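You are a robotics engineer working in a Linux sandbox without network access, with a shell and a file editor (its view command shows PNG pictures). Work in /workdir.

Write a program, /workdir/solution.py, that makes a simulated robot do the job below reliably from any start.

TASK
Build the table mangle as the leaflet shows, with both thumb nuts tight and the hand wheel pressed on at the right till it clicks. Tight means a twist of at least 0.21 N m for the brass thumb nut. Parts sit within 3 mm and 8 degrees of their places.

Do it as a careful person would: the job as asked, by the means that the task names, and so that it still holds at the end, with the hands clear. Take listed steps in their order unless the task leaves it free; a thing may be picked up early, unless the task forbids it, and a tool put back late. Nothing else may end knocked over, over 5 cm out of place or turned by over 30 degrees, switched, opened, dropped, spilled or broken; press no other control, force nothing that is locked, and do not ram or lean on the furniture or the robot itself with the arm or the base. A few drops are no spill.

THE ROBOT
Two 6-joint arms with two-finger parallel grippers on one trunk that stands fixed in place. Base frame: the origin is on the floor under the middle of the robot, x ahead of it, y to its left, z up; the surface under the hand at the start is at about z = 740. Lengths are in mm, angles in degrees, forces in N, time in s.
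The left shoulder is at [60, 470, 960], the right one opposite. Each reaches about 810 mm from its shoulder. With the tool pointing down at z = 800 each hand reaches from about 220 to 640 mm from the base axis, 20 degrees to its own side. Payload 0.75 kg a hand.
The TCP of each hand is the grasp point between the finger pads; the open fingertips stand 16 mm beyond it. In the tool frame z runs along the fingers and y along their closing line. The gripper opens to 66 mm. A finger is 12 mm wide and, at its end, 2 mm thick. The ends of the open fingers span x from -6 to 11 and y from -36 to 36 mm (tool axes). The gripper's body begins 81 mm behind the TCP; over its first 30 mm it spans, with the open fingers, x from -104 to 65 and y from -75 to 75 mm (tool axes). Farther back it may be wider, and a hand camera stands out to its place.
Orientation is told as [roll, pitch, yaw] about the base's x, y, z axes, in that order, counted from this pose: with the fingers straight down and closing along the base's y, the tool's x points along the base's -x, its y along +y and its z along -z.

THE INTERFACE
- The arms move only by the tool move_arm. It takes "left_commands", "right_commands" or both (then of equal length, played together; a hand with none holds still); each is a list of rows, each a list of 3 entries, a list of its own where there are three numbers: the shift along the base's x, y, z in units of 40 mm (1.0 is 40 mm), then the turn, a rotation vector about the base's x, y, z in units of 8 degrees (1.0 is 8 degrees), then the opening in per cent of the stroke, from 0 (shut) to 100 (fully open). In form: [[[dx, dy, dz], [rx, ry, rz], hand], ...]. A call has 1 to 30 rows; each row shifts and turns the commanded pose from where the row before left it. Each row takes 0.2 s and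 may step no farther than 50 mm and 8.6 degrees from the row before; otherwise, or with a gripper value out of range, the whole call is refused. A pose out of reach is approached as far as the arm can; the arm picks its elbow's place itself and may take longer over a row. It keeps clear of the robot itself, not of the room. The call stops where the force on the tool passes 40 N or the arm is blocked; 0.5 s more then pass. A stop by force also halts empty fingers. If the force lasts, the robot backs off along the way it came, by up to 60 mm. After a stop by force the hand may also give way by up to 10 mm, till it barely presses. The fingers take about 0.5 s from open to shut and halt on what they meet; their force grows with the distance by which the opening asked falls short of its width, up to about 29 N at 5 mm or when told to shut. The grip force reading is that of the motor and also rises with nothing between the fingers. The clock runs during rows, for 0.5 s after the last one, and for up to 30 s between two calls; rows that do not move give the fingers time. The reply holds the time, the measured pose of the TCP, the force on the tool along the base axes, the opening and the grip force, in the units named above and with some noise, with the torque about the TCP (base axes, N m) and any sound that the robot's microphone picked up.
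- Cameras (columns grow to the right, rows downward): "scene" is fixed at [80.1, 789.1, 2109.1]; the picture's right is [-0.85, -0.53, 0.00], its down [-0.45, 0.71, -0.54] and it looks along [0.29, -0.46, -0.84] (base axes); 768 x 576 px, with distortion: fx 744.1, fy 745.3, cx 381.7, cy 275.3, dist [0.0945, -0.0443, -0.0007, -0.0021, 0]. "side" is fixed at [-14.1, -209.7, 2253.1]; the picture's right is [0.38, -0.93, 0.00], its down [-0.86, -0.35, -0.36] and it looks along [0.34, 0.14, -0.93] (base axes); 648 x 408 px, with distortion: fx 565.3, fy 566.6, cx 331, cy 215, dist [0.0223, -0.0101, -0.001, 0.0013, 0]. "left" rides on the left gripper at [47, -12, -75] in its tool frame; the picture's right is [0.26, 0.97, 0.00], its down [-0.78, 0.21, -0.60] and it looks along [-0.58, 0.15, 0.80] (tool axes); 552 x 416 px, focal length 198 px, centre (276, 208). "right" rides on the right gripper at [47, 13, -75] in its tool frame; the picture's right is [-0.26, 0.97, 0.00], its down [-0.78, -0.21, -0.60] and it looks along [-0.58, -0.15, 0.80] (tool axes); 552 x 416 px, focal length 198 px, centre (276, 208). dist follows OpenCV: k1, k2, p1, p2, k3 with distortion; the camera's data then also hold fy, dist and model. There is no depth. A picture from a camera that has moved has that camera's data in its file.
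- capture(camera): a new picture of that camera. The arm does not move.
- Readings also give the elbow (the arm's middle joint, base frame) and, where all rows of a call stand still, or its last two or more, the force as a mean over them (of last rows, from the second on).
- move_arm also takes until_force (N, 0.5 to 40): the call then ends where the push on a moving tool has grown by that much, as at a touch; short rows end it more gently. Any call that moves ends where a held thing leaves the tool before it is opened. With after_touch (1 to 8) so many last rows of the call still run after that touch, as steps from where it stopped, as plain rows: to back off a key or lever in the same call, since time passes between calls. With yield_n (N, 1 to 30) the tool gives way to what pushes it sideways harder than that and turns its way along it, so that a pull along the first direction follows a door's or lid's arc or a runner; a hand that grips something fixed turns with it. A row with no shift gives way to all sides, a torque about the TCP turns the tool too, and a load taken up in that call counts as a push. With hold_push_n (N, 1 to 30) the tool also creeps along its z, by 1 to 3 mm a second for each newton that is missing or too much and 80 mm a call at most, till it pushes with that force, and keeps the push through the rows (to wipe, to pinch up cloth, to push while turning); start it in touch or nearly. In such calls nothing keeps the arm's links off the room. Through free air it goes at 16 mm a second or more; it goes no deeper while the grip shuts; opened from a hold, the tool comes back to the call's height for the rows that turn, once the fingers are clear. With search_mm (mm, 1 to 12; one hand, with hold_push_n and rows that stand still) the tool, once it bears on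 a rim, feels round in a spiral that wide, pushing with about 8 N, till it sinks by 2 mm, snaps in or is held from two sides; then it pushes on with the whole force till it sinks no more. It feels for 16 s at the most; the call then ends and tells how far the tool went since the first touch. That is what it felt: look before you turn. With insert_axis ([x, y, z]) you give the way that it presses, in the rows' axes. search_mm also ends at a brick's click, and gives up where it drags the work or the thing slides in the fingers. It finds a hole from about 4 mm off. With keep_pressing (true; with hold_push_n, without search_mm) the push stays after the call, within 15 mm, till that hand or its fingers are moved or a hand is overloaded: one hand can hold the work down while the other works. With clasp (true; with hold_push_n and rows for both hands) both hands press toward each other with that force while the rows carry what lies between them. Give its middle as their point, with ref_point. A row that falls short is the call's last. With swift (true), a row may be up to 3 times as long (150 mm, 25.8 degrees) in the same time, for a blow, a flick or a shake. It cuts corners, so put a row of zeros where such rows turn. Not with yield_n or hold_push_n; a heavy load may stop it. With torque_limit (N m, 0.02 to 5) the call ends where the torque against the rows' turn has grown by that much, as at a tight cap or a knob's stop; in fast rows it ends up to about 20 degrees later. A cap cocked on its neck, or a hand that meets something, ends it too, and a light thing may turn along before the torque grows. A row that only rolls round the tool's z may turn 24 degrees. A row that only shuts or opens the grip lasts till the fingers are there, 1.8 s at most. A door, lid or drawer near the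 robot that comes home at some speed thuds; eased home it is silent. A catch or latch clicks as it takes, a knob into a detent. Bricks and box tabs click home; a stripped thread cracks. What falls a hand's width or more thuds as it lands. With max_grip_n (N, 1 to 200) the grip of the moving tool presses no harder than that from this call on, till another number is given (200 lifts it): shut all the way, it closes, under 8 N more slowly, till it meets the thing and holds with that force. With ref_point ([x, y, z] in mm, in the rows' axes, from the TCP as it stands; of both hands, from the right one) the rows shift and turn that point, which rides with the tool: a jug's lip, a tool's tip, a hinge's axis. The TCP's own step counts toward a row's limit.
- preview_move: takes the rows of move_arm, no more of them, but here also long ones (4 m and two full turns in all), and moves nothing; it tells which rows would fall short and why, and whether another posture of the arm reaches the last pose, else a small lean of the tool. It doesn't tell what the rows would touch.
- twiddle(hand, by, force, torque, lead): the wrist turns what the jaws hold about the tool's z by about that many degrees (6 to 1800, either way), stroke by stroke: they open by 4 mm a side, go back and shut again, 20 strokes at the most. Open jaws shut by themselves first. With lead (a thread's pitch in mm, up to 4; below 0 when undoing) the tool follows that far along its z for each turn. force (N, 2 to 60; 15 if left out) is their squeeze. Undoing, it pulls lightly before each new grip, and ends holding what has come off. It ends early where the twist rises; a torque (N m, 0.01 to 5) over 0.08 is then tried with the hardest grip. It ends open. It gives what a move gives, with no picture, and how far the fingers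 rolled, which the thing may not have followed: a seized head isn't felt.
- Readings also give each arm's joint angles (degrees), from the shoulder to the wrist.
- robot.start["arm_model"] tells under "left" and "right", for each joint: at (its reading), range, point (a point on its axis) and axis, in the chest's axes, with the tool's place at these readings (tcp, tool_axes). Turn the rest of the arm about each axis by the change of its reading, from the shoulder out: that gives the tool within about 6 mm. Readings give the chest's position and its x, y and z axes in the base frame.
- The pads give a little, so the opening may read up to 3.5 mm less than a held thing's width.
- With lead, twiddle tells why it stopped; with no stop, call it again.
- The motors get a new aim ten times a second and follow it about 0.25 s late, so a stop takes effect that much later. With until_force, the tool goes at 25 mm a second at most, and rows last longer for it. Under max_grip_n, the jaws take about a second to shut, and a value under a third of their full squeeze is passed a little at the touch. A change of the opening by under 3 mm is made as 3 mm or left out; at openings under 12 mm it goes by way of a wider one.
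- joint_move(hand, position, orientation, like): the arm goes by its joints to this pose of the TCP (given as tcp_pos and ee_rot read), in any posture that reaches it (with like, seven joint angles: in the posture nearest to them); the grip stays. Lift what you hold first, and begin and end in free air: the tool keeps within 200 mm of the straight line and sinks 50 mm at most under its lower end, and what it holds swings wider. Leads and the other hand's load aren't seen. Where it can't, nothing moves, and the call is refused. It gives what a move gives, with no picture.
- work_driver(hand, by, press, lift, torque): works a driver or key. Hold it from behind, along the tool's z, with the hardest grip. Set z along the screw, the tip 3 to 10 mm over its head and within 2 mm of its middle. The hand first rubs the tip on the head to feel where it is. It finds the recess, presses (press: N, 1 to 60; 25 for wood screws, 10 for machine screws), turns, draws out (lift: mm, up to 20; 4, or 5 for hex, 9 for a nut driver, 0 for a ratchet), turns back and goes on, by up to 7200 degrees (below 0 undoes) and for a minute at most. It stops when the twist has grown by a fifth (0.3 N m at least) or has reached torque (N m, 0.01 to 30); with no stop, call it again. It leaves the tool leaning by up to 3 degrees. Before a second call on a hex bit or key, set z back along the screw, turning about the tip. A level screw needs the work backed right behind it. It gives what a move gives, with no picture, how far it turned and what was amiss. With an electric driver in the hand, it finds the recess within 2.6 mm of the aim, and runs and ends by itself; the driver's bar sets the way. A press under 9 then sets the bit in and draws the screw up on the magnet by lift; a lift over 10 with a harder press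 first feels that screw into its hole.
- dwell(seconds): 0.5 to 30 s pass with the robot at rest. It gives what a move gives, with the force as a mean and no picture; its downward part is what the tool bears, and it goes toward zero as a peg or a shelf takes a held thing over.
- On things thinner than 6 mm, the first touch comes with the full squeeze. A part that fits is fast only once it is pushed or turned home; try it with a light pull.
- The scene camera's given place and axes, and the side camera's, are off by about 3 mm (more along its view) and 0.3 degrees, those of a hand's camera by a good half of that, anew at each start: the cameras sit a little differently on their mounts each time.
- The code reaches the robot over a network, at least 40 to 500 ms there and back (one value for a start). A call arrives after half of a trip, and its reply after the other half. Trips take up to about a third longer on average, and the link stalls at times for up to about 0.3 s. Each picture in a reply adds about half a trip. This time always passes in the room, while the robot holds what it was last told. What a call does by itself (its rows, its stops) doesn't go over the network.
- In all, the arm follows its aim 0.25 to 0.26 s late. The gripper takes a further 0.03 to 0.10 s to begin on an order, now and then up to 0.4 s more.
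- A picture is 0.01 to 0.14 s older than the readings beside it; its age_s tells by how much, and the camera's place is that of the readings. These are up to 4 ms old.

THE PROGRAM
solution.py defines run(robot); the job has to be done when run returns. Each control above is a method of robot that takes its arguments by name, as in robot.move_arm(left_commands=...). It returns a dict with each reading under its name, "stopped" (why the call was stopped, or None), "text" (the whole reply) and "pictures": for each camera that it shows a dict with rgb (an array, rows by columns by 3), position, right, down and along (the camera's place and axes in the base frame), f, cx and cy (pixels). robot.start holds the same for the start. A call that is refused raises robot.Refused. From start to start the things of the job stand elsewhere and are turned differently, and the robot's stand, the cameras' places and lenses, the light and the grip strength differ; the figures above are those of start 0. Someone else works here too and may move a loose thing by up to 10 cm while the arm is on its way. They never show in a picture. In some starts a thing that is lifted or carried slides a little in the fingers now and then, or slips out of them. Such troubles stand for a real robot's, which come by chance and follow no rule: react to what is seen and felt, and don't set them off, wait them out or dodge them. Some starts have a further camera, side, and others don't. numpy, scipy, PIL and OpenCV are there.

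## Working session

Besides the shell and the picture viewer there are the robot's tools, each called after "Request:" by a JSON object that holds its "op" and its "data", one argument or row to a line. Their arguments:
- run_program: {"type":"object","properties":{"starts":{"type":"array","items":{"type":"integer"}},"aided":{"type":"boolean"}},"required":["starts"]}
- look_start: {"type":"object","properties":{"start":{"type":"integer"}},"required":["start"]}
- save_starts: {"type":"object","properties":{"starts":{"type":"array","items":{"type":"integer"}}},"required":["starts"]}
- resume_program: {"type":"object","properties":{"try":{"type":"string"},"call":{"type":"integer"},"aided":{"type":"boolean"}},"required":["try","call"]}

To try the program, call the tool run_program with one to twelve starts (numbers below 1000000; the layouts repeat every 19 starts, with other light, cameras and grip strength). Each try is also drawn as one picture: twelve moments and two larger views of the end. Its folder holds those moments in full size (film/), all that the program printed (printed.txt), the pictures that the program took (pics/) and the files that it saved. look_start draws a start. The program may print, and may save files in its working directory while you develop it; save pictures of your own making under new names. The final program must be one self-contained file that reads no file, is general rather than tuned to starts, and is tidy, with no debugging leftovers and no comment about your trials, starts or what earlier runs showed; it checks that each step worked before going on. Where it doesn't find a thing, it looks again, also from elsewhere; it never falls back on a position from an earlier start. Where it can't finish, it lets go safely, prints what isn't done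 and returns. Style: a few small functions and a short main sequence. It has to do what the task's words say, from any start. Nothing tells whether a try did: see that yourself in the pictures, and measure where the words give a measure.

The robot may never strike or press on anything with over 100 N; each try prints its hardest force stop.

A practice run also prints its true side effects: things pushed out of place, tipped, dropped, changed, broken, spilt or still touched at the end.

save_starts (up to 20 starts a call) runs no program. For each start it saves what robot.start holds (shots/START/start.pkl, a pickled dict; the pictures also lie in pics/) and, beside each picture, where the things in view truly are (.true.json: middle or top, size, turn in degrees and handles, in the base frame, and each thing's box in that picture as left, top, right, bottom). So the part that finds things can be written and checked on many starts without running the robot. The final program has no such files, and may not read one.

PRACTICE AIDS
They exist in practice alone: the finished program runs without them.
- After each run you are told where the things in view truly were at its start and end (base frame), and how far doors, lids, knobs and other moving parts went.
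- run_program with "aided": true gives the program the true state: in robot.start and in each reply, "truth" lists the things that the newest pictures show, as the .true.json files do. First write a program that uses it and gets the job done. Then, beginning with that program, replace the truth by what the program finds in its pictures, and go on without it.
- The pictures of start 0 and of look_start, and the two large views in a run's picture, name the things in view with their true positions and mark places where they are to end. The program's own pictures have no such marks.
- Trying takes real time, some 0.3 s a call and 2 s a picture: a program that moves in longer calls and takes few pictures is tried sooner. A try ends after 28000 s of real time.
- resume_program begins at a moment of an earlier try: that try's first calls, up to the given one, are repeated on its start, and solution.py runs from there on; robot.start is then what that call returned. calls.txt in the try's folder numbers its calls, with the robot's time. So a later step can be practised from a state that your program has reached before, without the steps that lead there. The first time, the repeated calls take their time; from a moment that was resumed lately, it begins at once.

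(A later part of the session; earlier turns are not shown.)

Request:
{"op": "run_program", "data": {
  "starts": [124,125,126,127,128,129,130,131,132,133,134,135]
}}

```text
start 124: the program ran to its end; ended at 2223 s after 1432 calls; force stops 0; side effects: none; picture: runs/063_start124/film.png
truly, at the start (base frame, mm): drip pan middle [423.0, -290.0, 752.0], turned -78.0 degrees; wooden bearing middle [384.0, 225.0, 753.0], turned -99.0 degrees; pressure block middle [470.0, 19.0, 754.0], turned -100.0 degrees; rubber buffer middle [521.0, -55.0, 752.0], turned -118.0 degrees; wooden bearing middle [456.0, 261.0, 753.0], turned -63.0 degrees; pressure block middle [389.0, 3.0, 754.0], turned -102.0 degrees; rubber buffer middle [456.0, -120.0, 752.0], turned -74.0 degrees; grey roller middle [649.0, 373.0, 768.0], turned 177.0 degrees; cream roller middle [565.0, 391.0, 768.0], turned -3.0 degrees; top bar middle [472.0, 424.0, 753.0], turned -95.0 degrees; feed board middle [378.0, 383.0, 746.0], turned -91.0 degrees; brass thumb nut middle [428.0, -169.0, 748.0], turned -87.0 degrees; brass thumb nut middle [507.0, -146.0, 748.0], turned -82.0 degrees; hand wheel middle [610.0, -235.0, 757.0], turned -126.0 degrees
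truly, at the end (base frame, mm): drip pan middle [589.0, 101.0, 764.0], turned -90.0 degrees; wooden bearing middle [590.0, 5.0, 803.0], turned -90.0 degrees; pressure block middle [590.0, 195.0, 876.0], turned -90.0 degrees; rubber buffer middle [590.0, 195.0, 893.0], turned -87.0 degrees; wooden bearing middle [590.0, 196.0, 803.0], turned -90.0 degrees; pressure block middle [590.0, 5.0, 876.0], turned -90.0 degrees; rubber buffer middle [589.0, 5.0, 894.0], turned -152.0 degrees; grey roller middle [590.0, 87.0, 810.0], turned 0.0 degrees; cream roller middle [591.0, 99.0, 850.0], turned 0.0 degrees; top bar middle [590.0, 100.0, 920.0], turned -90.0 degrees; feed board middle [537.0, 99.0, 814.0], turned 90.0 degrees; brass thumb nut middle [609.0, 5.0, 924.0], turned -76.0 degrees; brass thumb nut middle [570.0, 195.0, 924.0], turned 16.0 degrees; hand wheel middle [591.0, -39.0, 810.0], turned -180.0 degrees

start 125: the program ran to its end; ended at 2276 s after 1296 calls; force stops 0; side effects: none; picture: runs/063_start125/film.png
truly, at the start (base frame, mm): drip pan middle [436.0, -240.0, 752.0], turned -79.0 degrees; wooden bearing middle [451.0, 207.0, 753.0], turned -89.0 degrees; pressure block middle [460.0, 93.0, 754.0], turned -53.0 degrees; rubber buffer middle [358.0, -106.0, 752.0], turned -119.0 degrees; wooden bearing middle [394.0, 177.0, 753.0], turned -124.0 degrees; pressure block middle [376.0, 95.0, 754.0], turned -86.0 degrees; rubber buffer middle [502.0, -94.0, 752.0], turned -78.0 degrees; grey roller middle [698.0, 359.0, 768.0], turned 159.0 degrees; cream roller middle [624.0, 402.0, 768.0], turned -21.0 degrees; top bar middle [478.0, 461.0, 753.0], turned -81.0 degrees; feed board middle [373.0, 460.0, 746.0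], turned -96.0 degrees; brass thumb nut middle [544.0, -177.0, 748.0], turned -118.0 degrees; brass thumb nut middle [633.0, -308.0, 748.0], turned -99.0 degrees; hand wheel middle [637.0, -211.0, 757.0], turned -83.0 degrees
truly, at the end (base frame, mm): drip pan middle [589.0, 100.0, 764.0], turned -90.0 degrees; wooden bearing middle [590.0, 196.0, 803.0], turned -90.0 degrees; pressure block middle [590.0, 5.0, 876.0], turned 90.0 degrees; rubber buffer middle [590.0, 5.0, 894.0], turned -24.0 degrees; wooden bearing middle [590.0, 5.0, 803.0], turned -90.0 degrees; pressure block middle [590.0, 195.0, 876.0], turned -90.0 degrees; rubber buffer middle [591.0, 195.0, 894.0], turned -31.0 degrees; grey roller middle [590.0, 87.0, 810.0], turned 1.0 degrees; cream roller middle [590.0, 101.0, 850.0], turned 0.0 degrees; top bar middle [591.0, 99.0, 920.0], turned -90.0 degrees; feed board middle [538.0, 99.0, 814.0], turned -90.0 degrees; brass thumb nut middle [570.0, 195.0, 924.0], turned 43.0 degrees; brass thumb nut middle [609.0, 5.0, 924.0], turned -137.0 degrees; hand wheel middle [591.0, -39.0, 810.0], turned -180.0 degrees

start 126: the program ran to its end; ended at 2286 s after 1222 calls; force stops 0; side effects: none; picture: runs/063_start126/film.png
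truly, at the start (base frame, mm): drip pan middle [417.0, -242.0, 752.0], turned -66.0 degrees; wooden bearing middle [462.0, 223.0, 753.0], turned -94.0 degrees; pressure block middle [395.0, 102.0, 754.0], turned -76.0 degrees; rubber buffer middle [393.0, -29.0, 752.0], turned -75.0 degrees; wooden bearing middle [455.0, 130.0, 753.0], turned -99.0 degrees; pressure block middle [449.0, 44.0, 754.0], turned -96.0 degrees; rubber buffer middle [457.0, -117.0, 752.0], turned -69.0 degrees; grey roller middle [710.0, 393.0, 768.0], turned 146.0 degrees; cream roller middle [647.0, 452.0, 768.0], turned -34.0 degrees; top bar middle [496.0, 404.0, 753.0], turned -108.0 degrees; feed board middle [375.0, 391.0, 746.0], turned -96.0 degrees; brass thumb nut middle [560.0, -215.0, 748.0], turned -123.0 degrees; brass thumb nut middle [530.0, -332.0, 748.0], turned -91.0 degrees; hand wheel middle [657.0, -188.0, 757.0], turned -86.0 degrees
truly, at the end (base frame, mm): drip pan middle [589.0, 99.0, 764.0], turned -90.0 degrees; wooden bearing middle [590.0, 195.0, 803.0], turned -90.0 degrees; pressure block middle [590.0, 195.0, 876.0], turned -90.0 degrees; rubber buffer middle [590.0, 195.0, 894.0], turned -6.0 degrees; wooden bearing middle [590.0, 5.0, 803.0], turned -90.0 degrees; pressure block middle [590.0, 5.0, 876.0], turned -90.0 degrees; rubber buffer middle [589.0, 5.0, 894.0], turned -69.0 degrees; grey roller middle [590.0, 87.0, 810.0], turned 0.0 degrees; cream roller middle [590.0, 100.0, 850.0], turned 0.0 degrees; top bar middle [590.0, 100.0, 920.0], turned 90.0 degrees; feed board middle [538.0, 99.0, 814.0], turned -90.0 degrees; brass thumb nut middle [571.0, 195.0, 924.0], turned -28.0 degrees; brass thumb nut middle [610.0, 5.0, 924.0],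 turned -84.0 degrees; hand wheel middle [590.0, -39.0, 810.0], turned -180.0 degrees

start 127: the program ran to its end; ended at 1699 s after 1085 calls; force stops 0; side effects: none; picture: runs/063_start127/film.png
truly, at the start (base frame, mm): drip pan middle [427.0, -207.0, 752.0], turned -94.0 degrees; wooden bearing middle [431.0, 210.0, 753.0], turned -112.0 degrees; pressure block middle [465.0, 139.0, 754.0], turned -107.0 degrees; rubber buffer middle [444.0, -33.0, 752.0], turned -121.0 degrees; wooden bearing middle [372.0, 196.0, 753.0], turned -86.0 degrees; pressure block middle [429.0, 46.0, 754.0], turned -92.0 degrees; rubber buffer middle [495.0, -97.0, 752.0], turned -121.0 degrees; grey roller middle [679.0, 392.0, 768.0], turned -168.0 degrees; cream roller middle [593.0, 388.0, 768.0], turned 12.0 degrees; top bar middle [493.0, 388.0, 753.0], turned -91.0 degrees; feed board middle [405.0, 443.0, 746.0], turned -83.0 degrees; brass thumb nut middle [503.0, -179.0, 748.0], turned -63.0 degrees; brass thumb nut middle [600.0, -296.0, 748.0], turned -99.0 degrees; hand wheel middle [623.0, -152.0, 757.0], turned -56.0 degrees
truly, at the end (base frame, mm): drip pan middle [590.0, 100.0, 764.0], turned -90.0 degrees; wooden bearing middle [590.0, 196.0, 803.0], turned -90.0 degrees; pressure block middle [590.0, 195.0, 876.0], turned -90.0 degrees; rubber buffer middle [590.0, 196.0, 894.0], turned -54.0 degrees; wooden bearing middle [590.0, 5.0, 803.0], turned -90.0 degrees; pressure block middle [590.0, 4.0, 876.0], turned -90.0 degrees; rubber buffer middle [591.0, 5.0, 894.0], turned -139.0 degrees; grey roller middle [590.0, 87.0, 810.0], turned 0.0 degrees; cream roller middle [590.0, 101.0, 850.0], turned 0.0 degrees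; top bar middle [590.0, 101.0, 920.0], turned -90.0 degrees; feed board middle [537.0, 99.0, 814.0], turned 90.0 degrees; brass thumb nut middle [570.0, 195.0, 924.0], turned 66.0 degrees; brass thumb nut middle [609.0, 5.0, 924.0], turned -65.0 degrees; hand wheel middle [590.0, -39.0, 810.0], turned 180.0 degrees

start 128: the program ran to its end; ended at 2301 s after 1394 calls; force stops 0; side effects: none; picture: runs/063_start128/film.png
truly, at the start (base frame, mm): drip pan middle [435.0, -274.0, 752.0], turned -82.0 degrees; wooden bearing middle [378.0, 265.0, 753.0], turned -115.0 degrees; pressure block middle [375.0, 80.0, 754.0], turned -64.0 degrees; rubber buffer middle [377.0, 29.0, 752.0], turned -62.0 degrees; wooden bearing middle [450.0, 195.0, 753.0], turned -61.0 degrees; pressure block middle [434.0, 85.0, 754.0], turned -81.0 degrees; rubber buffer middle [578.0, -101.0, 752.0], turned -56.0 degrees; grey roller middle [759.0, 393.0, 768.0], turned 170.0 degrees; cream roller middle [678.0, 422.0, 768.0], turned -10.0 degrees; top bar middle [535.0, 453.0, 753.0], turned -74.0 degrees; feed board middle [406.0, 472.0, 746.0], turned -86.0 degrees; brass thumb nut middle [516.0, -100.0, 748.0], turned -112.0 degrees; brass thumb nut middle [512.0, -204.0, 748.0], turned -85.0 degrees; hand wheel middle [618.0, -285.0, 757.0], turned -85.0 degrees
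truly, at the end (base frame, mm): drip pan middle [589.0, 101.0, 764.0], turned -90.0 degrees; pressure block middle [590.0, 5.0, 876.0], turned -90.0 degrees; rubber buffer middle [591.0, 195.0, 893.0], turned -50.0 degrees; wooden bearing middle [590.0, 5.0, 803.0], turned -90.0 degrees; pressure block middle [590.0, 195.0, 876.0], turned -90.0 degrees; rubber buffer middle [590.0, 6.0, 893.0], turned -68.0 degrees; grey roller middle [590.0, 87.0, 810.0], turned 0.0 degrees; cream roller middle [589.0, 101.0, 850.0], turned 0.0 degrees; top bar middle [590.0, 100.0, 920.0], turned -90.0 degrees; feed board middle [538.0, 99.0, 814.0], turned -90.0 degrees; brass thumb nut middle [570.0, 195.0, 924.0], turned -152.0 degrees; brass thumb nut middle [609.0, 5.0, 924.0], turned -56.0 degrees; hand wheel middle [591.0, -39.0, 810.0], turned -180.0 degrees

start 129: the program ran to its end; ended at 650 s after 475 calls; force stops 1, the hardest at 41 N; side effects: mangle pan is still touched; picture: runs/063_start129/film.png
truly, at the start (base frame, mm): drip pan middle [441.0, -281.0, 752.0], turned -91.0 degrees; wooden bearing middle [436.0, 258.0, 753.0], turned -52.0 degrees; pressure block middle [427.0, 69.0, 754.0], turned -103.0 degrees; rubber buffer middle [459.0, -102.0, 752.0], turned -95.0 degrees; wooden bearing middle [525.0, 191.0, 753.0], turned -79.0 degrees; pressure block middle [521.0, 107.0, 754.0], turned -63.0 degrees; rubber buffer middle [412.0, -63.0, 752.0], turned -97.0 degrees; grey roller middle [740.0, 360.0, 768.0], turned 150.0 degrees; cream roller middle [673.0, 414.0, 768.0], turned -30.0 degrees; top bar middle [535.0, 432.0, 753.0], turned -94.0 degrees; feed board middle [425.0, 422.0, 746.0], turned -86.0 degrees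; brass thumb nut middle [574.0, -213.0, 748.0], turned -80.0 degrees; brass thumb nut middle [509.0, -148.0, 748.0], turned -73.0 degrees; hand wheel middle [700.0, -268.0, 757.0], turned -126.0 degrees
truly, at the end (base frame, mm): drip pan middle [380.0, 60.0, 1014.0], turned -154.0 degrees; wooden bearing middle [436.0, 258.0, 753.0], turned -52.0 degrees; pressure block middle [427.0, 69.0, 754.0], turned -103.0 degrees; rubber buffer middle [459.0, -102.0, 752.0], turned -95.0 degrees; wooden bearing middle [525.0, 191.0, 753.0], turned -79.0 degrees; pressure block middle [521.0, 107.0, 754.0], turned -63.0 degrees; rubber buffer middle [412.0, -63.0, 752.0], turned -97.0 degrees; grey roller middle [740.0, 360.0, 768.0], turned 150.0 degrees; cream roller middle [673.0, 414.0, 768.0], turned -30.0 degrees; top bar middle [535.0, 432.0, 753.0], turned -94.0 degrees; feed board middle [425.0, 422.0, 746.0], turned -86.0 degrees; brass thumb nut middle [574.0, -213.0, 748.0], turned -80.0 degrees; brass thumb nut middle [509.0, -148.0, 748.0], turned -73.0 degrees; hand wheel middle [700.0, -268.0, 757.0], turned -126.0 degrees

start 130: the program ran to its end; ended at 1871 s after 1152 calls; force stops 0; side effects: none; picture: runs/063_start130/film.png
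truly, at the start (base frame, mm): drip pan middle [397.0, -221.0, 752.0], turned -72.0 degrees; wooden bearing middle [545.0, 310.0, 753.0], turned -90.0 degrees; pressure block middle [470.0, 29.0, 754.0], turned -123.0 degrees; rubber buffer middle [358.0, -19.0, 752.0], turned -86.0 degrees; wooden bearing middle [474.0, 110.0, 753.0], turned -98.0 degrees; pressure block middle [409.0, 48.0, 754.0], turned -90.0 degrees; rubber buffer middle [560.0, -69.0, 752.0], turned -59.0 degrees; grey roller middle [756.0, 435.0, 768.0], turned -163.0 degrees; cream roller middle [671.0, 424.0, 768.0], turned 17.0 degrees; top bar middle [469.0, 373.0, 753.0], turned -90.0 degrees; feed board middle [395.0, 442.0, 746.0], turned -88.0 degrees; brass thumb nut middle [491.0, -143.0, 748.0], turned -62.0 degrees; brass thumb nut middle [598.0, -301.0, 748.0], turned -94.0 degrees; hand wheel middle [604.0, -207.0, 757.0], turned -113.0 degrees
truly, at the end (base frame, mm): drip pan middle [589.0, 102.0, 764.0], turned 90.0 degrees; wooden bearing middle [590.0, 196.0, 803.0], turned -90.0 degrees; pressure block middle [590.0, 5.0, 876.0], turned 90.0 degrees; rubber buffer middle [590.0, 195.0, 894.0], turned 13.0 degrees; wooden bearing middle [590.0, 5.0, 803.0], turned -90.0 degrees; pressure block middle [590.0, 195.0, 876.0], turned -90.0 degrees; rubber buffer middle [592.0, 6.0, 894.0], turned -68.0 degrees; grey roller middle [591.0, 87.0, 810.0], turned 0.0 degrees; cream roller middle [589.0, 101.0, 850.0], turned 0.0 degrees; top bar middle [589.0, 100.0, 920.0], turned -90.0 degrees; feed board middle [537.0, 99.0, 814.0], turned -90.0 degrees; brass thumb nut middle [570.0, 195.0, 924.0], turned 56.0 degrees; brass thumb nut middle [609.0, 5.0, 924.0], turned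 -30.0 degrees; hand wheel middle [591.0, -39.0, 810.0], turned 180.0 degrees

start 131: the program ran to its end; ended at 2169 s after 1203 calls; force stops 0; side effects: none; picture: runs/063_start131/film.png
truly, at the start (base frame, mm): drip pan middle [398.0, -228.0, 752.0], turned -72.0 degrees; wooden bearing middle [369.0, 244.0, 753.0], turned -91.0 degrees; pressure block middle [427.0, 75.0, 754.0], turned -62.0 degrees; rubber buffer middle [390.0, -30.0, 752.0], turned -116.0 degrees; wooden bearing middle [363.0, 43.0, 753.0], turned -114.0 degrees; pressure block middle [471.0, 19.0, 754.0], turned -99.0 degrees; rubber buffer middle [529.0, -117.0, 752.0], turned -121.0 degrees; grey roller middle [676.0, 410.0, 768.0], turned -168.0 degrees; cream roller middle [590.0, 406.0, 768.0], turned 12.0 degrees; top bar middle [463.0, 403.0, 753.0], turned -92.0 degrees; feed board middle [386.0, 423.0, 746.0], turned -86.0 degrees; brass thumb nut middle [628.0, -160.0, 748.0], turned -109.0 degrees; brass thumb nut middle [515.0, -319.0, 748.0], turned -92.0 degrees; hand wheel middle [606.0, -259.0, 757.0], turned -81.0 degrees
truly, at the end (base frame, mm): drip pan middle [589.0, 101.0, 764.0], turned -90.0 degrees; wooden bearing middle [590.0, 196.0, 803.0], turned -90.0 degrees; pressure block middle [590.0, 195.0, 876.0], turned -90.0 degrees; rubber buffer middle [591.0, 195.0, 894.0], turned 67.0 degrees; wooden bearing middle [590.0, 5.0, 803.0], turned -90.0 degrees; pressure block middle [590.0, 5.0, 876.0], turned -90.0 degrees; rubber buffer middle [591.0, 6.0, 893.0], turned -115.0 degrees; grey roller middle [590.0, 87.0, 810.0], turned 0.0 degrees; cream roller middle [589.0, 101.0, 850.0], turned 0.0 degrees; top bar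 middle [590.0, 101.0, 920.0], turned -90.0 degrees; feed board middle [537.0, 99.0, 814.0], turned -90.0 degrees; brass thumb nut middle [570.0, 195.0, 924.0], turned -68.0 degrees; brass thumb nut middle [609.0, 5.0, 924.0], turned -52.0 degrees; hand wheel middle [591.0, -39.0, 810.0], turned -180.0 degrees

start 132: the program ran to its end; ended at 1753 s after 1139 calls; force stops 0; side effects: none; picture: runs/063_start132/film.png
truly, at the start (base frame, mm): drip pan middle [408.0, -223.0, 752.0], turned -82.0 degrees; wooden bearing middle [424.0, 240.0, 753.0], turned -126.0 degrees; pressure block middle [384.0, 91.0, 754.0], turned -63.0 degrees; rubber buffer middle [445.0, 48.0, 752.0], turned -88.0 degrees; wooden bearing middle [531.0, 284.0, 753.0], turned -126.0 degrees; pressure block middle [390.0, -10.0, 754.0], turned -99.0 degrees; rubber buffer middle [534.0, -67.0, 752.0], turned -82.0 degrees; grey roller middle [719.0, 390.0, 768.0], turned 172.0 degrees; cream roller middle [637.0, 415.0, 768.0], turned -8.0 degrees; top bar middle [509.0, 468.0, 753.0], turned -76.0 degrees; feed board middle [372.0, 436.0, 746.0], turned -91.0 degrees; brass thumb nut middle [549.0, -126.0, 748.0], turned -79.0 degrees; brass thumb nut middle [625.0, -323.0, 748.0], turned -84.0 degrees; hand wheel middle [610.0, -229.0, 757.0], turned -87.0 degrees
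truly, at the end (base frame, mm): drip pan middle [589.0, 102.0, 764.0], turned -90.0 degrees; wooden bearing middle [590.0, 5.0, 803.0], turned -90.0 degrees; pressure block middle [590.0, 195.0, 876.0], turned -90.0 degrees; rubber buffer middle [590.0, 195.0, 893.0], turned -7.0 degrees; wooden bearing middle [590.0, 196.0, 803.0], turned -90.0 degrees; pressure block middle [590.0, 5.0, 876.0], turned -90.0 degrees; rubber buffer middle [591.0, 6.0, 893.0], turned -88.0 degrees; grey roller middle [591.0, 87.0, 810.0], turned 0.0 degrees; cream roller middle [590.0, 101.0, 850.0], turned 0.0 degrees; top bar middle [590.0, 100.0, 920.0], turned -90.0 degrees; feed board middle [537.0, 99.0, 814.0], turned -90.0 degrees; brass thumb nut middle [570.0, 195.0, 924.0], turned 4.0 degrees; brass thumb nut middle [609.0, 5.0, 924.0], turned -51.0 degrees; hand wheel middle [591.0, -39.0, 810.0], turned -180.0 degrees

start 133: the program ran to its end; ended at 2243 s after 1292 calls; force stops 0; side effects: none; picture: runs/063_start133/film.png
truly, at the start (base frame, mm): drip pan middle [410.0, -278.0, 752.0], turned -63.0 degrees; wooden bearing middle [466.0, 154.0, 753.0], turned -93.0 degrees; pressure block middle [441.0, 81.0, 754.0], turned -85.0 degrees; rubber buffer middle [371.0, -65.0, 752.0], turned -70.0 degrees; wooden bearing middle [387.0, 205.0, 753.0], turned -94.0 degrees; pressure block middle [516.0, -77.0, 754.0], turned -74.0 degrees; rubber buffer middle [448.0, 4.0, 752.0], turned -72.0 degrees; grey roller middle [734.0, 416.0, 768.0], turned 153.0 degrees; cream roller middle [665.0, 467.0, 768.0], turned -27.0 degrees; top bar middle [518.0, 349.0, 753.0], turned -110.0 degrees; feed board middle [396.0, 445.0, 746.0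], turned -82.0 degrees; brass thumb nut middle [638.0, -91.0, 748.0], turned -86.0 degrees; brass thumb nut middle [575.0, -332.0, 748.0], turned -111.0 degrees; hand wheel middle [596.0, -219.0, 757.0], turned -101.0 degrees
truly, at the end (base frame, mm): drip pan middle [589.0, 100.0, 764.0], turned -90.0 degrees; wooden bearing middle [590.0, 5.0, 803.0], turned -90.0 degrees; pressure block middle [590.0, 195.0, 876.0], turned -90.0 degrees; rubber buffer middle [590.0, 5.0, 894.0], turned -153.0 degrees; wooden bearing middle [590.0, 196.0, 803.0], turned -90.0 degrees; pressure block middle [590.0, 5.0, 876.0], turned -90.0 degrees; rubber buffer middle [590.0, 195.0, 894.0], turned -49.0 degrees; grey roller middle [590.0, 87.0, 810.0], turned 0.0 degrees; cream roller middle [590.0, 101.0, 850.0], turned 0.0 degrees; top bar middle [590.0, 99.0, 920.0], turned 90.0 degrees; feed board middle [537.0, 99.0, 814.0], turned -90.0 degrees; brass thumb nut middle [570.0, 195.0, 924.0], turned 48.0 degrees; brass thumb nut middle [609.0, 5.0, 924.0], turned -64.0 degrees; hand wheel middle [591.0, -39.0, 810.0], turned -180.0 degrees

start 134: the program ran to its end; ended at 1835 s after 1124 calls; force stops 0; side effects: none; picture: runs/063_start134/film.png
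truly, at the start (base frame, mm): drip pan middle [412.0, -161.0, 752.0], turned -107.0 degrees; wooden bearing middle [413.0, 309.0, 753.0], turned -79.0 degrees; pressure block middle [469.0, 88.0, 754.0], turned -125.0 degrees; rubber buffer middle [412.0, 21.0, 752.0], turned -70.0 degrees; wooden bearing middle [423.0, 239.0, 753.0], turned -70.0 degrees; pressure block middle [463.0, 170.0, 754.0], turned -108.0 degrees; rubber buffer middle [471.0, -40.0, 752.0], turned -72.0 degrees; grey roller middle [694.0, 465.0, 768.0], turned -152.0 degrees; cream roller middle [612.0, 438.0, 768.0], turned 28.0 degrees; top bar middle [491.0, 451.0, 753.0], turned -91.0 degrees; feed board middle [385.0, 477.0, 746.0], turned -81.0 degrees; brass thumb nut middle [562.0, -89.0, 748.0], turned -70.0 degrees; brass thumb nut middle [502.0, -142.0, 748.0], turned -125.0 degrees; hand wheel middle [596.0, -208.0, 757.0], turned -103.0 degrees
truly, at the end (base frame, mm): drip pan middle [590.0, 150.0, 764.0], turned -90.0 degrees; wooden bearing middle [590.0, 246.0, 803.0], turned -90.0 degrees; rubber buffer middle [590.0, 246.0, 894.0], turned 18.0 degrees; wooden bearing middle [590.0, 55.0, 803.0], turned -90.0 degrees; pressure block middle [590.0, 245.0, 876.0], turned -90.0 degrees; rubber buffer middle [591.0, 55.0, 894.0], turned -39.0 degrees; grey roller middle [591.0, 137.0, 810.0], turned 0.0 degrees; cream roller middle [590.0, 151.0, 850.0], turned 0.0 degrees; top bar middle [589.0, 150.0, 920.0], turned -90.0 degrees; feed board middle [538.0, 149.0, 814.0], turned -90.0 degrees; brass thumb nut middle [570.0, 245.0, 924.0], turned -28.0 degrees; brass thumb nut middle [609.0, 55.0, 924.0], turned -61.0 degrees; hand wheel middle [591.0, 11.0, 810.0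], turned -180.0 degrees

start 135: the program ran to its end; ended at 2034 s after 1153 calls; force stops 0; side effects: none; picture: runs/063_start135/film.png
truly, at the start (base frame, mm): drip pan middle [432.0, -233.0, 752.0], turned -96.0 degrees; wooden bearing middle [454.0, 224.0, 753.0], turned -104.0 degrees; pressure block middle [362.0, 75.0, 754.0], turned -111.0 degrees; rubber buffer middle [465.0, -19.0, 752.0], turned -100.0 degrees; wooden bearing middle [424.0, 84.0, 753.0], turned -110.0 degrees; pressure block middle [376.0, 20.0, 754.0], turned -120.0 degrees; rubber buffer middle [407.0, -96.0, 752.0], turned -81.0 degrees; grey roller middle [688.0, 433.0, 768.0], turned 163.0 degrees; cream roller middle [612.0, 472.0, 768.0], turned -17.0 degrees; top bar middle [505.0, 404.0, 753.0], turned -85.0 degrees; feed board middle [386.0, 424.0, 746.0], turned -99.0 degrees; brass thumb nut middle [539.0, -129.0, 748.0], turned -105.0 degrees; brass thumb nut middle [543.0, -191.0, 748.0], turned -85.0 degrees; hand wheel middle [631.0, -172.0, 757.0], turned -84.0 degrees
truly, at the end (base frame, mm): drip pan middle [590.0, 100.0, 764.0], turned -90.0 degrees; wooden bearing middle [590.0, 195.0, 803.0], turned -90.0 degrees; pressure block middle [590.0, 195.0, 876.0], turned -90.0 degrees; rubber buffer middle [591.0, 195.0, 894.0], turned -71.0 degrees; wooden bearing middle [590.0, 5.0, 803.0], turned -89.0 degrees; pressure block middle [590.0, 5.0, 876.0], turned -90.0 degrees; rubber buffer middle [590.0, 5.0, 894.0], turned -56.0 degrees; grey roller middle [590.0, 87.0, 810.0], turned 1.0 degrees; cream roller middle [590.0, 101.0, 850.0], turned 0.0 degrees; top bar middle [589.0, 101.0, 920.0], turned -90.0 degrees;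 feed board middle [539.0, 101.0, 814.0], turned -90.0 degrees; brass thumb nut middle [570.0, 195.0, 924.0], turned 38.0 degrees; brass thumb nut middle [609.0, 5.0, 924.0], turned -31.0 degrees; hand wheel middle [591.0, -40.0, 810.0], turned -179.0 degrees; mangle leaflet middle [871.0, -124.0, 873.0], turned -83.0 degrees
```

```bash
cd /workdir; python w/sum.py 063 | grep -v '^ *$' | sed -E 's/@[0-9]+//g' | grep -v '!cpu' | cut -c1-420 | uniq | head -90
```

```text
063_start124 L10 | 0 T P 
   !the right arm did not get where it was sent
   P rt43^ T P lt25^ s75 | 1 T lt54v* s69 | 2 T 
   !the bearing was not where it had been
   T lt54v*** s77 | 3 T lt61^ s80 | 4 T lt40^* s75 | 5 T L T lt54v s79 | 6 T lt30^ s76 | 7 T rt54v s61 | 8 T lt42^ s79 | 9 T lt48v s77 | 10 T rt54v** s71 s63 tw=0.39 | 11 T L T lt30^ s74 s66 tw=0.51 | 12 T P rt90^ s81 | 13 T rt75v <1314 stopped (right hand): the held thing left the tool> 
   !the right arm was stopped (right hand): the held thing left the tool; the commanded pose is now the measured o
   !the hand wheel slipped out of the fingers
   T rt75v* <1419 snap> s62 push=33.0 ALL DONE 
063_start125 L11 | 0 T P lt18^ s52 | 1 T lt54v* s81 | 2 T lt48^ s72 | 3 S T lt57v s79 | 4 T lt40^ s82 | 5 T 
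   !the pressure block was not where it had been
   T rt54v <482 stopped (right hand): the held thing left the tool> 
   !the right arm was stopped (right hand): the held thing left the tool; the commanded pose is now the measured o
   !the pressure block slipped out of the fingers
   T L T lt54v s74 s50 | 6 T lt30^ s70 | 7 T lt54v s73 | 8 T lt43^ s72 | 9 T lt42v s76 | 10 T rt54v* s67 s64 tw=0.27 | 11 T L T lt30^ s65 s74 tw=0.31 | 12 T P rt90^* s76 | 13 T rt75v <1282 snap> s57 push=28.5 ALL DONE 
063_start126 L12 | 0 T P lt17^ s58 | 1 T lt54v s71 | 2 T lt48^* s68 | 3 S T lt56^ s76 | 4 S T lt39^ s79 | 5 T lt54v* s70 | 6 T lt30^ s66 | 7 T rt54v s75 | 8 T lt30^ s67 | 9 T lt48v* s66 | 10 T rt54v*** s77 s64 tw=0.36 | 11 T L T lt30^ s70 s58 tw=0.3 | 12 T P rt90v s75 | 13 T rt75v <1212 snap> s64 push=31.5 ALL DONE 
063_start127 L13 | 0 T L T lt14v s63 | 1 T lt54v s72 | 2 T lt48^ s58 | 3 T lt61v s60 | 4 T lt40^ s77 | 5 T lt54v s66 | 6 T lt24^ s53 | 7 T rt54v s76 | 8 T lt30^ s63 | 9 T lt48v s59 | 10 T rt54v** s69 s68 tw=0.32 | 11 T L T lt30^ s69 s59 tw=0.39 | 12 T P rt89^ s80 | 13 T rt75^ <1076 snap> s61 push=30.0 ALL DONE 
063_start128 L14 | 0 T L T lt14v s64 | 1 T lt54v s68 | 2 T lt48v s68 | 3 T lt24^ S T lt64^ s69 | 4 S T lt37^ s75 | 5 T L T <496 stopped in row 4 (left hand): the held thing left the tool> 
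   !the left arm was stopped in row 4 (left hand): the held thing left the tool; the commanded pose is now the mea
   !the pressure block slipped out of the fingers
   T lt54v <524 thud stopped (left hand): the held thing left the tool> 
   !the left arm was stopped (left hand): the held thing left the tool; the commanded pose is now the measured one
   !the pressure block slipped out of the fingers
   T L T L T lt54v s68 | 6 T lt30^ s57 | 7 T rt55v s73 | 8 T lt30^ s70 | 9 T lt48v s68 | 10 T rt54v** s62 s71 tw=0.35 | 11 T lt54v s67 s66 tw=0.35 | 12 T P <1148 stopped (left hand): the held thing left the tool> 
   !the left arm was stopped (left hand): the held thing left the tool; the commanded pose is now the measured one
   !the feed board slipped out of the fingers
   T P rt90^*** s79 | 13 T rt74v <1381 snap> s60 push=28.5 ALL DONE 
063_start129 L15 | 0 T P lt30^****** <310 stopped in row 1 (left hand): the force on the tool passed its limit a>** 
   !the drip pan has shifted in the fingers
   P 
   !the drip pan was not where it had been
   P 
   !the drip pan was not where it had been
   P 
   !the drip pan was not where it had been
   P 
   !the drip pan was not where it had been
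   P 
   !the drip pan was not where it had been
   P 
   !the drip pan was not where it had been
   P 
   !the drip pan was not where it had been
   FAILED the drip pan is not in its place 
063_start130 L16 | 0 T L T lt15v s73 | 1 T lt48^ s70 | 2 T lt48v s77 | 3 S T lt60^ s76 | 4 S T lt40^ s82 | 5 T L T lt54v s79 | 6 T lt30^ s80 | 7 T rt54v s80 | 8 T lt31^ s85 | 9 T lt48v s76 | 10 T rt54v s77 s61 tw=0.44 | 11 T L T lt30^ s74 s69 tw=0.34 | 12 T P rt90v** s84 | 13 T rt75v <1141 snap> s66 push=30.0 ALL DONE 
063_start131 L17 | 0 T P <116 stopped (right hand): the held thing left the tool> 
   !the right arm was stopped (right hand): the held thing left the tool; the commanded pose is now the measured o
   !the drip pan slipped out of the fingers
   T P lt17^ s72 | 1 T L T rt48^ s75 | 2 T lt48v s68 | 3 T lt70^ s72 | 4 T lt40^ s87 | 5 T lt54v s73 | 6 T lt30^ s73 | 7 T 
   !the buffer was not where it had been
   T rt48^ s76 | 8 T lt30^ <648 thud stopped (left hand): the held thing left the tool> 
   !the left arm was stopped (left hand): the held thing left the tool; the commanded pose is now the measured one
   !the buffer slipped out of the fingers
   T lt36^ s77 | 9 T lt48v s74 | 10 T rt42^ s67 s64 tw=0.33 | 11 T L T lt30^ s70 s64 tw=0.34 | 12 T P rt90v s73 | 13 T rt75v <1187 snap> s62 push=31.5 ALL DONE 
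063_start132 L18 | 0 T P lt18^ s70 | 1 T lt54v s79 | 2 T lt54v s70 | 3 T lt23^ S T lt64^ s76 | 4 T lt39^ s87 | 5 T lt54v s65 | 6 T lt30^ s76 | 7 T rt54v s74 | 8 T lt30^ s72 | 9 T lt48v* s67 | 10 T rt54v* s76 s71 tw=0.29 | 11 T L T lt30^ s74 s63 tw=0.3 | 12 T P rt90^* s84 | 13 T rt74v <1128 snap> s67 push=25.5 ALL DONE 
063_start133 L0 | 0 T P lt18^* s64 | 1 T lt48^ s61 | 2 T 
   !the bearing was not where it had been
   T lt48v s72 | 3 T lt24^ S T lt64v s81 | 4 T lt36^* s82 | 5 T rt54v s66 | 6 T lt30^ s67 | 7 T rt54v s77 | 8 T lt30^ s75 | 9 T lt42v s75 | 10 T rt42^** s57 s65 tw=0.46 | 11 T L T lt30^ s71 s70 tw=0.43 | 12 T P rt90^ s81 | 13 T rt75v <1277 snap> s62 push=27.0 ALL DONE 
063_start134 L1 | 0 T L T lt34^ s62 | 1 T lt48^ s75 | 2 T lt54v* s78 | 3 T lt37^ s83 | 4 T lt34^ s70 | 5 T lt54v s75 | 6 T lt24^ s60 | 7 T lt42^ s83 | 8 T lt30^ s73 | 9 T lt25^ <592 stopped (left hand): the held thing left the tool> 
   !the left arm was stopped (left hand): the held thing left the tool; the commanded pose is now the measured one
   !the top bar slipped out of the fingers
   T lt25^ s70 | 10 T rt54v <663 stopped (right hand): the held thing left the tool> 
   !the right arm was stopped (right hand): the held thing left the tool; the commanded pose is now the measured o
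   !the thumb nut slipped out of the fingers
   T L T lt42^ s76 s68 tw=0.42 | 11 T L T lt30^ s79 s64 tw=0.37 | 12 T P rt85v s81 | 13 T rt76v <1114 snap> s64 push=27.0 ALL DONE 
063_start135 L2 | 0 T P lt24^ s69 | 1 T lt54v s75 | 2 T lt48^ s63 | 3 T lt56^ s69 | 4 T lt40^ s83 | 5 T L T <428 stopped in row 4 (left hand): the held thing left the tool> 
   !the left arm was stopped in row 4 (left hand): the held thing left the tool; the commanded pose is now the mea
   !the pressure block slipped out of the fingers
   T lt54v s76 | 6 T lt24^ s62 | 7 T rt48^ s71 | 8 T lt30^ s69 | 9 T lt48v s75 | 10 T rt42^* s69 s66 tw=0.29 | 11 T L T lt30^ s65 s58 tw=0.34 | 12 T P <989 stopped (left hand): the held thing left the tool> 
   !the left arm was stopped (left hand): the held thing left the tool; the commanded pose is now the measured one
   !the feed board slipped out of the fingers
   T P lt89^ s80 | 13 T rt72v <1146 snap> s63 push=30.0 
   !the right arm did not get where it was sent
   ALL DONE 
```

```bash
cd /workdir && grep -v '^ *$' runs/063_start129/printed.txt | sed -n '/SNAP 0/,$p' | grep -v -E 'slide |frame|settle|glide' | cut -c1-170 | head -120
```

```text
[101 158s] == SNAP 0
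[101 158s] ===== 0 drip pan 0
[101 158s] take:r c1.0 w2 t54 az89v L30 z1
[109 199s] loose drip pan right 0.57 278 [-2.5 -0.5  0.5  0.1 -0.2 -0.8] sd [0.3 0.3 0.2 0.1 0.3 0.2]
[112 203s] loose drip pan right 0.50 194 [ 0.7  0.7 -0.3 -0.   0.1  0.5] sd [0.3 0.3 0.2 0.1 0.2 0.3]
[114 205s] width 2.2 2.0 33.1 [-0.6  1.2  1.   0.  -0.   0.3]
[115 205s] held drip pan right 0.26 49 [ 0.1 -0.1  0.  -0.4 -0.  -0.2] sd [0.2 0.3 0.2 0.4 0.2 0.3]
[117 207s] held drip pan right 0.64 56 [-0.1  0.1  0.  -0.   0.1  0.2] sd [0.1 0.1 0.1 0.2 0.2 0.1]
[117 207s] pass:r c1.0 w2 t81 az15v L30 z271 >pass:l c0.4 w2 t13 az-28v L32 z271
[123 217s] held drip pan right 0.27 24 [ 0.1  0.1  0.1 -0.3 -0.4 -0. ] sd [0.1 0.1 0.1 0.2 0.2 0.1]
[128 223s] loose drip pan left 0.56 162 [-0.3 -2.3 -5.3  1.2  1.6  0.6] sd [0.9 0.3 0.5 0.4 0.7 0.3]
[131 227s] loose drip pan left 0.32 86 [ 0.8  0.2 -0.2  0.3 -0.   0.1] sd [0.8 0.3 0.3 0.4 0.4 0.2]
[134 230s] width 2.2 2.0 32.6 [ 0.5  0.4 -0.4 -0.3 -0.1 -0. ]
[135 230s] held drip pan left 0.30 32 [-0.1 -0.3  0.2 -0.5 -0.1  0.4] sd [0.2 0.1 0.2 0.3 0.3 0.3]
[145 245s] held drip pan left 0.53 32 [-0.  -0.   0.  -0.2  0.  -0.3] sd [0.1 0.1 0.1 0.2 0.3 0.2]
[145 245s] put:l c3.2 w2 t30 az-38^ L12 z26
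[149 250s] held drip pan left 0.32 19 [ 0.   0.1 -0.   0.2  0.1  0.2] sd [0.1 0.1 0.1 0.2 0.3 0.2]
[152 254s] aside drip pan right 0.52 151 [ 0.3  0.4 -0.1 -0.2  0.5  0.3] sd [0.8 0.2 0.7 0.5 0.5 0.4]
[162 272s] held drip pan left 0.25 15 [ 0.   0.  -0.   0.1  0.1 -0.2] sd [0.1 0.1 0.1 0.2 0.3 0.2]
[166 278s] approach [-8.9 -3.9 -3.4  2.8 -0.2 -4.6] [0. 0. 0.]
[170 282s] approach [-8.5 -3.  -2.5  2.8  0.3 -4.7] [3.  2.7 2.4]
[174 286s] approach [-8.1 -2.8 -4.4  2.9  0.1 -4.8] [6.  3.9 3.4]
[178 290s] approach [-7.7 -3.3 -6.6  3.2  0.7 -5. ] [8.4 4.7 4.7]
[179 290s] held drip pan left 0.35 21 [ 0.  -0.  -0.  -0.3 -0.   0.1] sd [0.1 0.1 0.1 0.2 0.3 0.2]
[179 290s] misfit [26.8  8.8]
[179 290s] poke
[184 294s] held drip pan left 0.25 15 [-0.  -0.2  0.   0.1 -0.1 -0.2] sd [0.1 0.1 0.1 0.2 0.3 0.2]
[188 299s] approach [-7.  -1.9 -4.1  3.3 -0.6 -4.9] [0. 0. 0.]
[192 303s] approach [-6.6 -0.9 -3.9  2.9  0.1 -4.5] [3.  1.3 2.9]
[196 306s] approach [-6.7 -0.8 -3.8  3.1  0.6 -4.5] [5.6 1.7 4.5]
[200 310s] approach [-6.1 -1.5 -6.5  3.6  0.9 -4.7] [7.6 1.9 5.6]
[201 310s] held drip pan left 0.32 19 [ 0.  -0.1 -0.   0.  -0.1  0.4] sd [0.1 0.1 0.1 0.2 0.3 0.2]
[201 310s] misfit [23.2  9.2]
[201 310s] poke
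[206 315s] held drip pan left 0.27 16 [ 0.   0.  -0.  -0.2 -0.  -0.1] sd [0.1 0.1 0.1 0.2 0.3 0.2]
[210 320s] approach [-6.2 -0.7 -3.6  3.3 -0.6 -5. ] [0. 0. 0.]
[214 324s] approach [-6.  -0.6 -4.7  3.2  0.  -4.7] [3.  0.5 2.5]
[218 328s] approach [-5.9 -0.4 -4.9  3.1  0.4 -4.4] [5.4 0.7 4.4]
[222 332s] approach [-5.7 -0.8 -5.9  3.3  0.7 -4.7] [7.2 0.8 5.9]
[223 332s] held drip pan left 0.23 14 [ 0.  -0.1 -0.  -0.2  0.1 -0.1] sd [0.1 0.1 0.1 0.2 0.3 0.3]
[223 332s] misfit [21.6  8.3]
[223 332s] poke
[227 336s] held drip pan left 0.22 13 [-0.   0.   0.1 -0.3 -0.1 -0. ] sd [0.1 0.1 0.1 0.2 0.3 0.2]
[231 341s] approach [-4.1  2.  -1.5  2.6 -0.7 -4.2] [0. 0. 0.]
[235 345s] approach [-4.1  1.  -5.6  2.9 -0.  -3.8] [ 2.9 -1.4  1. ]
[239 349s] approach [-3.8  0.9 -6.6  3.3  0.6 -4. ] [ 4.5 -1.8  3.3]
[243 353s] approach [-3.5  0.7 -6.3  3.8  0.4 -4.4] [ 5.7 -2.   5.3]
[244 353s] held drip pan left 0.35 21 [ 0.  -0.  -0.   0.1 -0.   0.5] sd [0.1 0.1 0.1 0.2 0.3 0.2]
[244 353s] misfit [17.7  8.6]
[244 353s] poke
[249 357s] held drip pan left 0.24 14 [ 0.   0.1 -0.   0.2  0.1 -0.1] sd [0.1 0.1 0.1 0.2 0.3 0.2]
[253 362s] approach [-6.2 -0.3 -4.3  3.  -0.4 -4.6] [0. 0. 0.]
[257 366s] approach [-6.3 -0.2 -4.6  3.2  0.1 -4.2] [3.  0.2 3. ]
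[261 370s] approach [-5.7 -0.3 -5.   3.3  0.6 -4.5] [5.5 0.3 4.8]
[265 374s] approach [-5.7 -0.4 -6.3  3.2  0.7 -4.4] [7.2 0.4 6.3]
[266 374s] held drip pan left 0.31 18 [ 0.4  0.1 -1.   0.4 -1.5  0.6] sd [2.9 0.2 1.1 0.4 1.4 0.5]
[266 374s] misfit [21.6  9.5]
[266 374s] poke
[270 377s] held drip pan left 0.29 17 [-0.  -0.   0.  -0.1 -0.  -0.3] sd [0.1 0.1 0.1 0.2 0.3 0.2]
[274 382s] approach [-5.5  1.8 -3.8  3.  -0.4 -4.3] [0. 0. 0.]
[278 386s] approach [-5.4  1.6 -4.8  3.1  0.3 -4.1] [ 3.  -1.3  2.6]
[282 390s] approach [-5.   1.1 -6.5  3.4  0.7 -4.4] [ 5.1 -1.9  4.6]
[286 394s] approach [-4.9  0.4 -7.3  3.9  0.8 -4.9] [ 6.7 -2.2  6.5]
[287 394s] held drip pan left 0.27 16 [-0.   0.   0.  -0.3 -0.1  0.2] sd [0.1 0.1 0.1 0.2 0.3 0.3]
[287 394s] misfit [21.2 11.5]
[287 394s] poke
[291 397s] held drip pan left 0.27 16 [-0.  -0.   0.  -0.1 -0.1  0.4] sd [0.1 0.1 0.1 0.2 0.3 0.2]
[295 402s] approach [-3.4 -0.2  0.9  2.7 -1.2 -4.5] [0. 0. 0.]
[299 406s] approach [-3.6 -1.  -1.8  3.  -1.  -4.9] [ 2.4  0.1 -0.6]
[303 410s] approach [-3.2 -0.9 -2.9  2.7 -0.7 -4.2] [3.8 0.5 0.1]
[307 414s] approach [-3.2 -1.  -3.1  2.7 -0.3 -4.4] [4.8 0.8 1. ]
[310 417s] EVENT None stopped in row 1 (left hand): the force on the tool passed its limit at 41 N (the readings are from after the stop); the commanded pose is now the m
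[310 417s] poke
[315 420s] held drip pan left 0.30 18 [-1.   0.1  3.3  1.4  1.7  0.3] sd [2.9 0.2 1.  0.4 1.3 0.4]
[319 425s] approach [-0.1  4.2 -0.   2.7 -1.1 -4.2] [0. 0. 0.]
[323 429s] approach [ 1.4  4.1  0.   2.9 -1.3 -4.1] [ 0. -3.  0.]
[327 433s] approach [ 1.5  4.1  0.1  3.1 -1.  -4.1] [-0.5 -4.6 -0. ]
[331 438s] approach [ 1.6  4.2  0.2  2.9 -1.3 -4. ] [-1.  -5.8 -0. ]
[340 445s] held drip pan left 0.23 14 [ 0.   0.1 -0.  -0.1  0.   0. ] sd [0.1 0.1 0.1 0.2 0.3 0.2]
[340 445s] misfit [16.3  8.2]
[340 445s] poke
[347 451s] held drip pan left 0.41 24 [ -0.5   0.2   2.6  -0.5 -16.7   0.9] sd [2.9 0.2 1.  0.3 1.5 0.5]
the drip pan has shifted in the fingers
[348 453s] pass:l c1.6 w2 t24 az-51^ L46 z296 >pass:r c0.9 w2 t71 az34^ L23 z296
[352 461s] held drip pan left 0.41 24 [-0.5 -0.1  2.8  0.8  4.   0.6] sd [2.9 0.2 1.  0.3 1.4 0.5]
[355 466s] REFUSED joint_move it found no way there; nothing moved [ 37.1 -34.1   0.   91.5  41.   58.9  40. ]
[362 478s] loose drip pan right 0.21 36 [ 0.1 -1.3  2.1 -0.6 -0.1  0.3] sd [1.4 1.9 1.2 0.6 0.9 0.8]
the drip pan was not where it had been
[363 480s] pass:l c1.5 w2 t30 az-30v L33 z266 >pass:r c0.9 w2 t80 az32^ L35 z266
[374 496s] held drip pan left 0.28 16 [-0.   0.   0.   0.3 -0.   0.1] sd [0.1 0.1 0.1 0.2 0.3 0.3]
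[384 510s] loose drip pan right 0.23 60 [ 3.3  5.3  3.6  0.1 -0.2 -0.2] sd [0.9 0.3 0.6 0.6 0.8 0.7]
the drip pan was not where it had been
[385 512s] pass:l c1.5 w2 t63 az-13^ L37 z243 >pass:r c0.9 w2 t29 az77^ L41 z243
[395 530s] held drip pan left 0.41 24 [-0.  -0.1  0.  -0.3 -0.1  0.3] sd [0.1 0.1 0.1 0.2 0.3 0.2]
[400 536s] loose drip pan right 0.23 42 [-0.2  4.7  3.7 -1.  -0.1  1.1] sd [1.  0.8 0.7 0.5 0.8 0.7]
the drip pan was not where it had been
[401 538s] pass:l c1.5 w2 t19 az-35v L36 z299 >pass:r c0.9 w2 t76 az21^ L35 z299
[405 547s] REFUSED joint_move it found no way there; nothing moved [58.4 25.7  0.  54.1 -9.6 80.4 82.7]
[407 552s] held drip pan left 0.33 19 [ 0.   0.1 -0.1  0.2  0.1 -0.1] sd [0.1 0.1 0.1 0.2 0.3 0.2]
[414 562s] loose drip pan right 0.15 39 [ 1.9 -3.8  1.3  0.  -0.1  0.2] sd [1.7 1.3 1.6 0.7 1.  0.7]
the drip pan was not where it had been
[415 564s] pass:l c1.5 w2 t34 az-52^ L39 z263 >pass:r c0.9 w2 t72 az24^ L36 z263
[420 572s] held drip pan left 0.40 24 [-0.3 -0.1  1.2  0.3  2.4  0.4] sd [2.9 0.2 0.9 0.3 1.4 0.4]
[422 576s] REFUSED joint_move it found no way there; nothing moved [ 17.8 -31.7   0.   92.3  26.4  54.7  26.4]
[429 588s] loose drip pan right 0.28 72 [-3.7  1.8 -1.2  0.8 -0.2 -0.3] sd [0.6 0.3 0.5 0.6 0.7 0.6]
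the drip pan was not where it had been
[430 589s] pass:l c1.5 w2 t27 az-97^ L40 z299 >pass:r c0.9 w2 t52 az29^ L30 z299
[439 604s] held drip pan left 0.27 16 [ 0.   0.1 -0.1  0.3  0.1  0.4] sd [0.1 0.1 0.1 0.2 0.3 0.3]
[448 615s] loose drip pan right 0.10 20 [ 3.2 -3.5  3.3 -0.1  0.3  0.7] sd [1.7 1.8 0.9 1.  1.  0.6]
the drip pan was not where it had been
[449 617s] pass:l c1.4 w2 t27 az-106^ L44 z259 >pass:r c0.9 w2 t49 az30^ L32 z259
[460 634s] held drip pan left 0.27 16 [ 0.   0.1 -0.  -0.2  0.   0.2] sd [0.1 0.1 0.1 0.2 0.3 0.2]
[463 639s] REFUSED joint_move it found no way there; nothing moved [49.4 -0.1  0.  81.6 90.9  8.8 27.6]
[471 650s] loose drip pan right 0.23 74 [-0.8  0.3  1.   0.2  0.6 -1. ] sd [0.3 0.3 1.  0.9 0.9 0.4]
the drip pan was not where it had been
[471 650s] FAILED the drip pan is not in its place
[471 650s] == SNAP 100
cpu 113 calls 471
```

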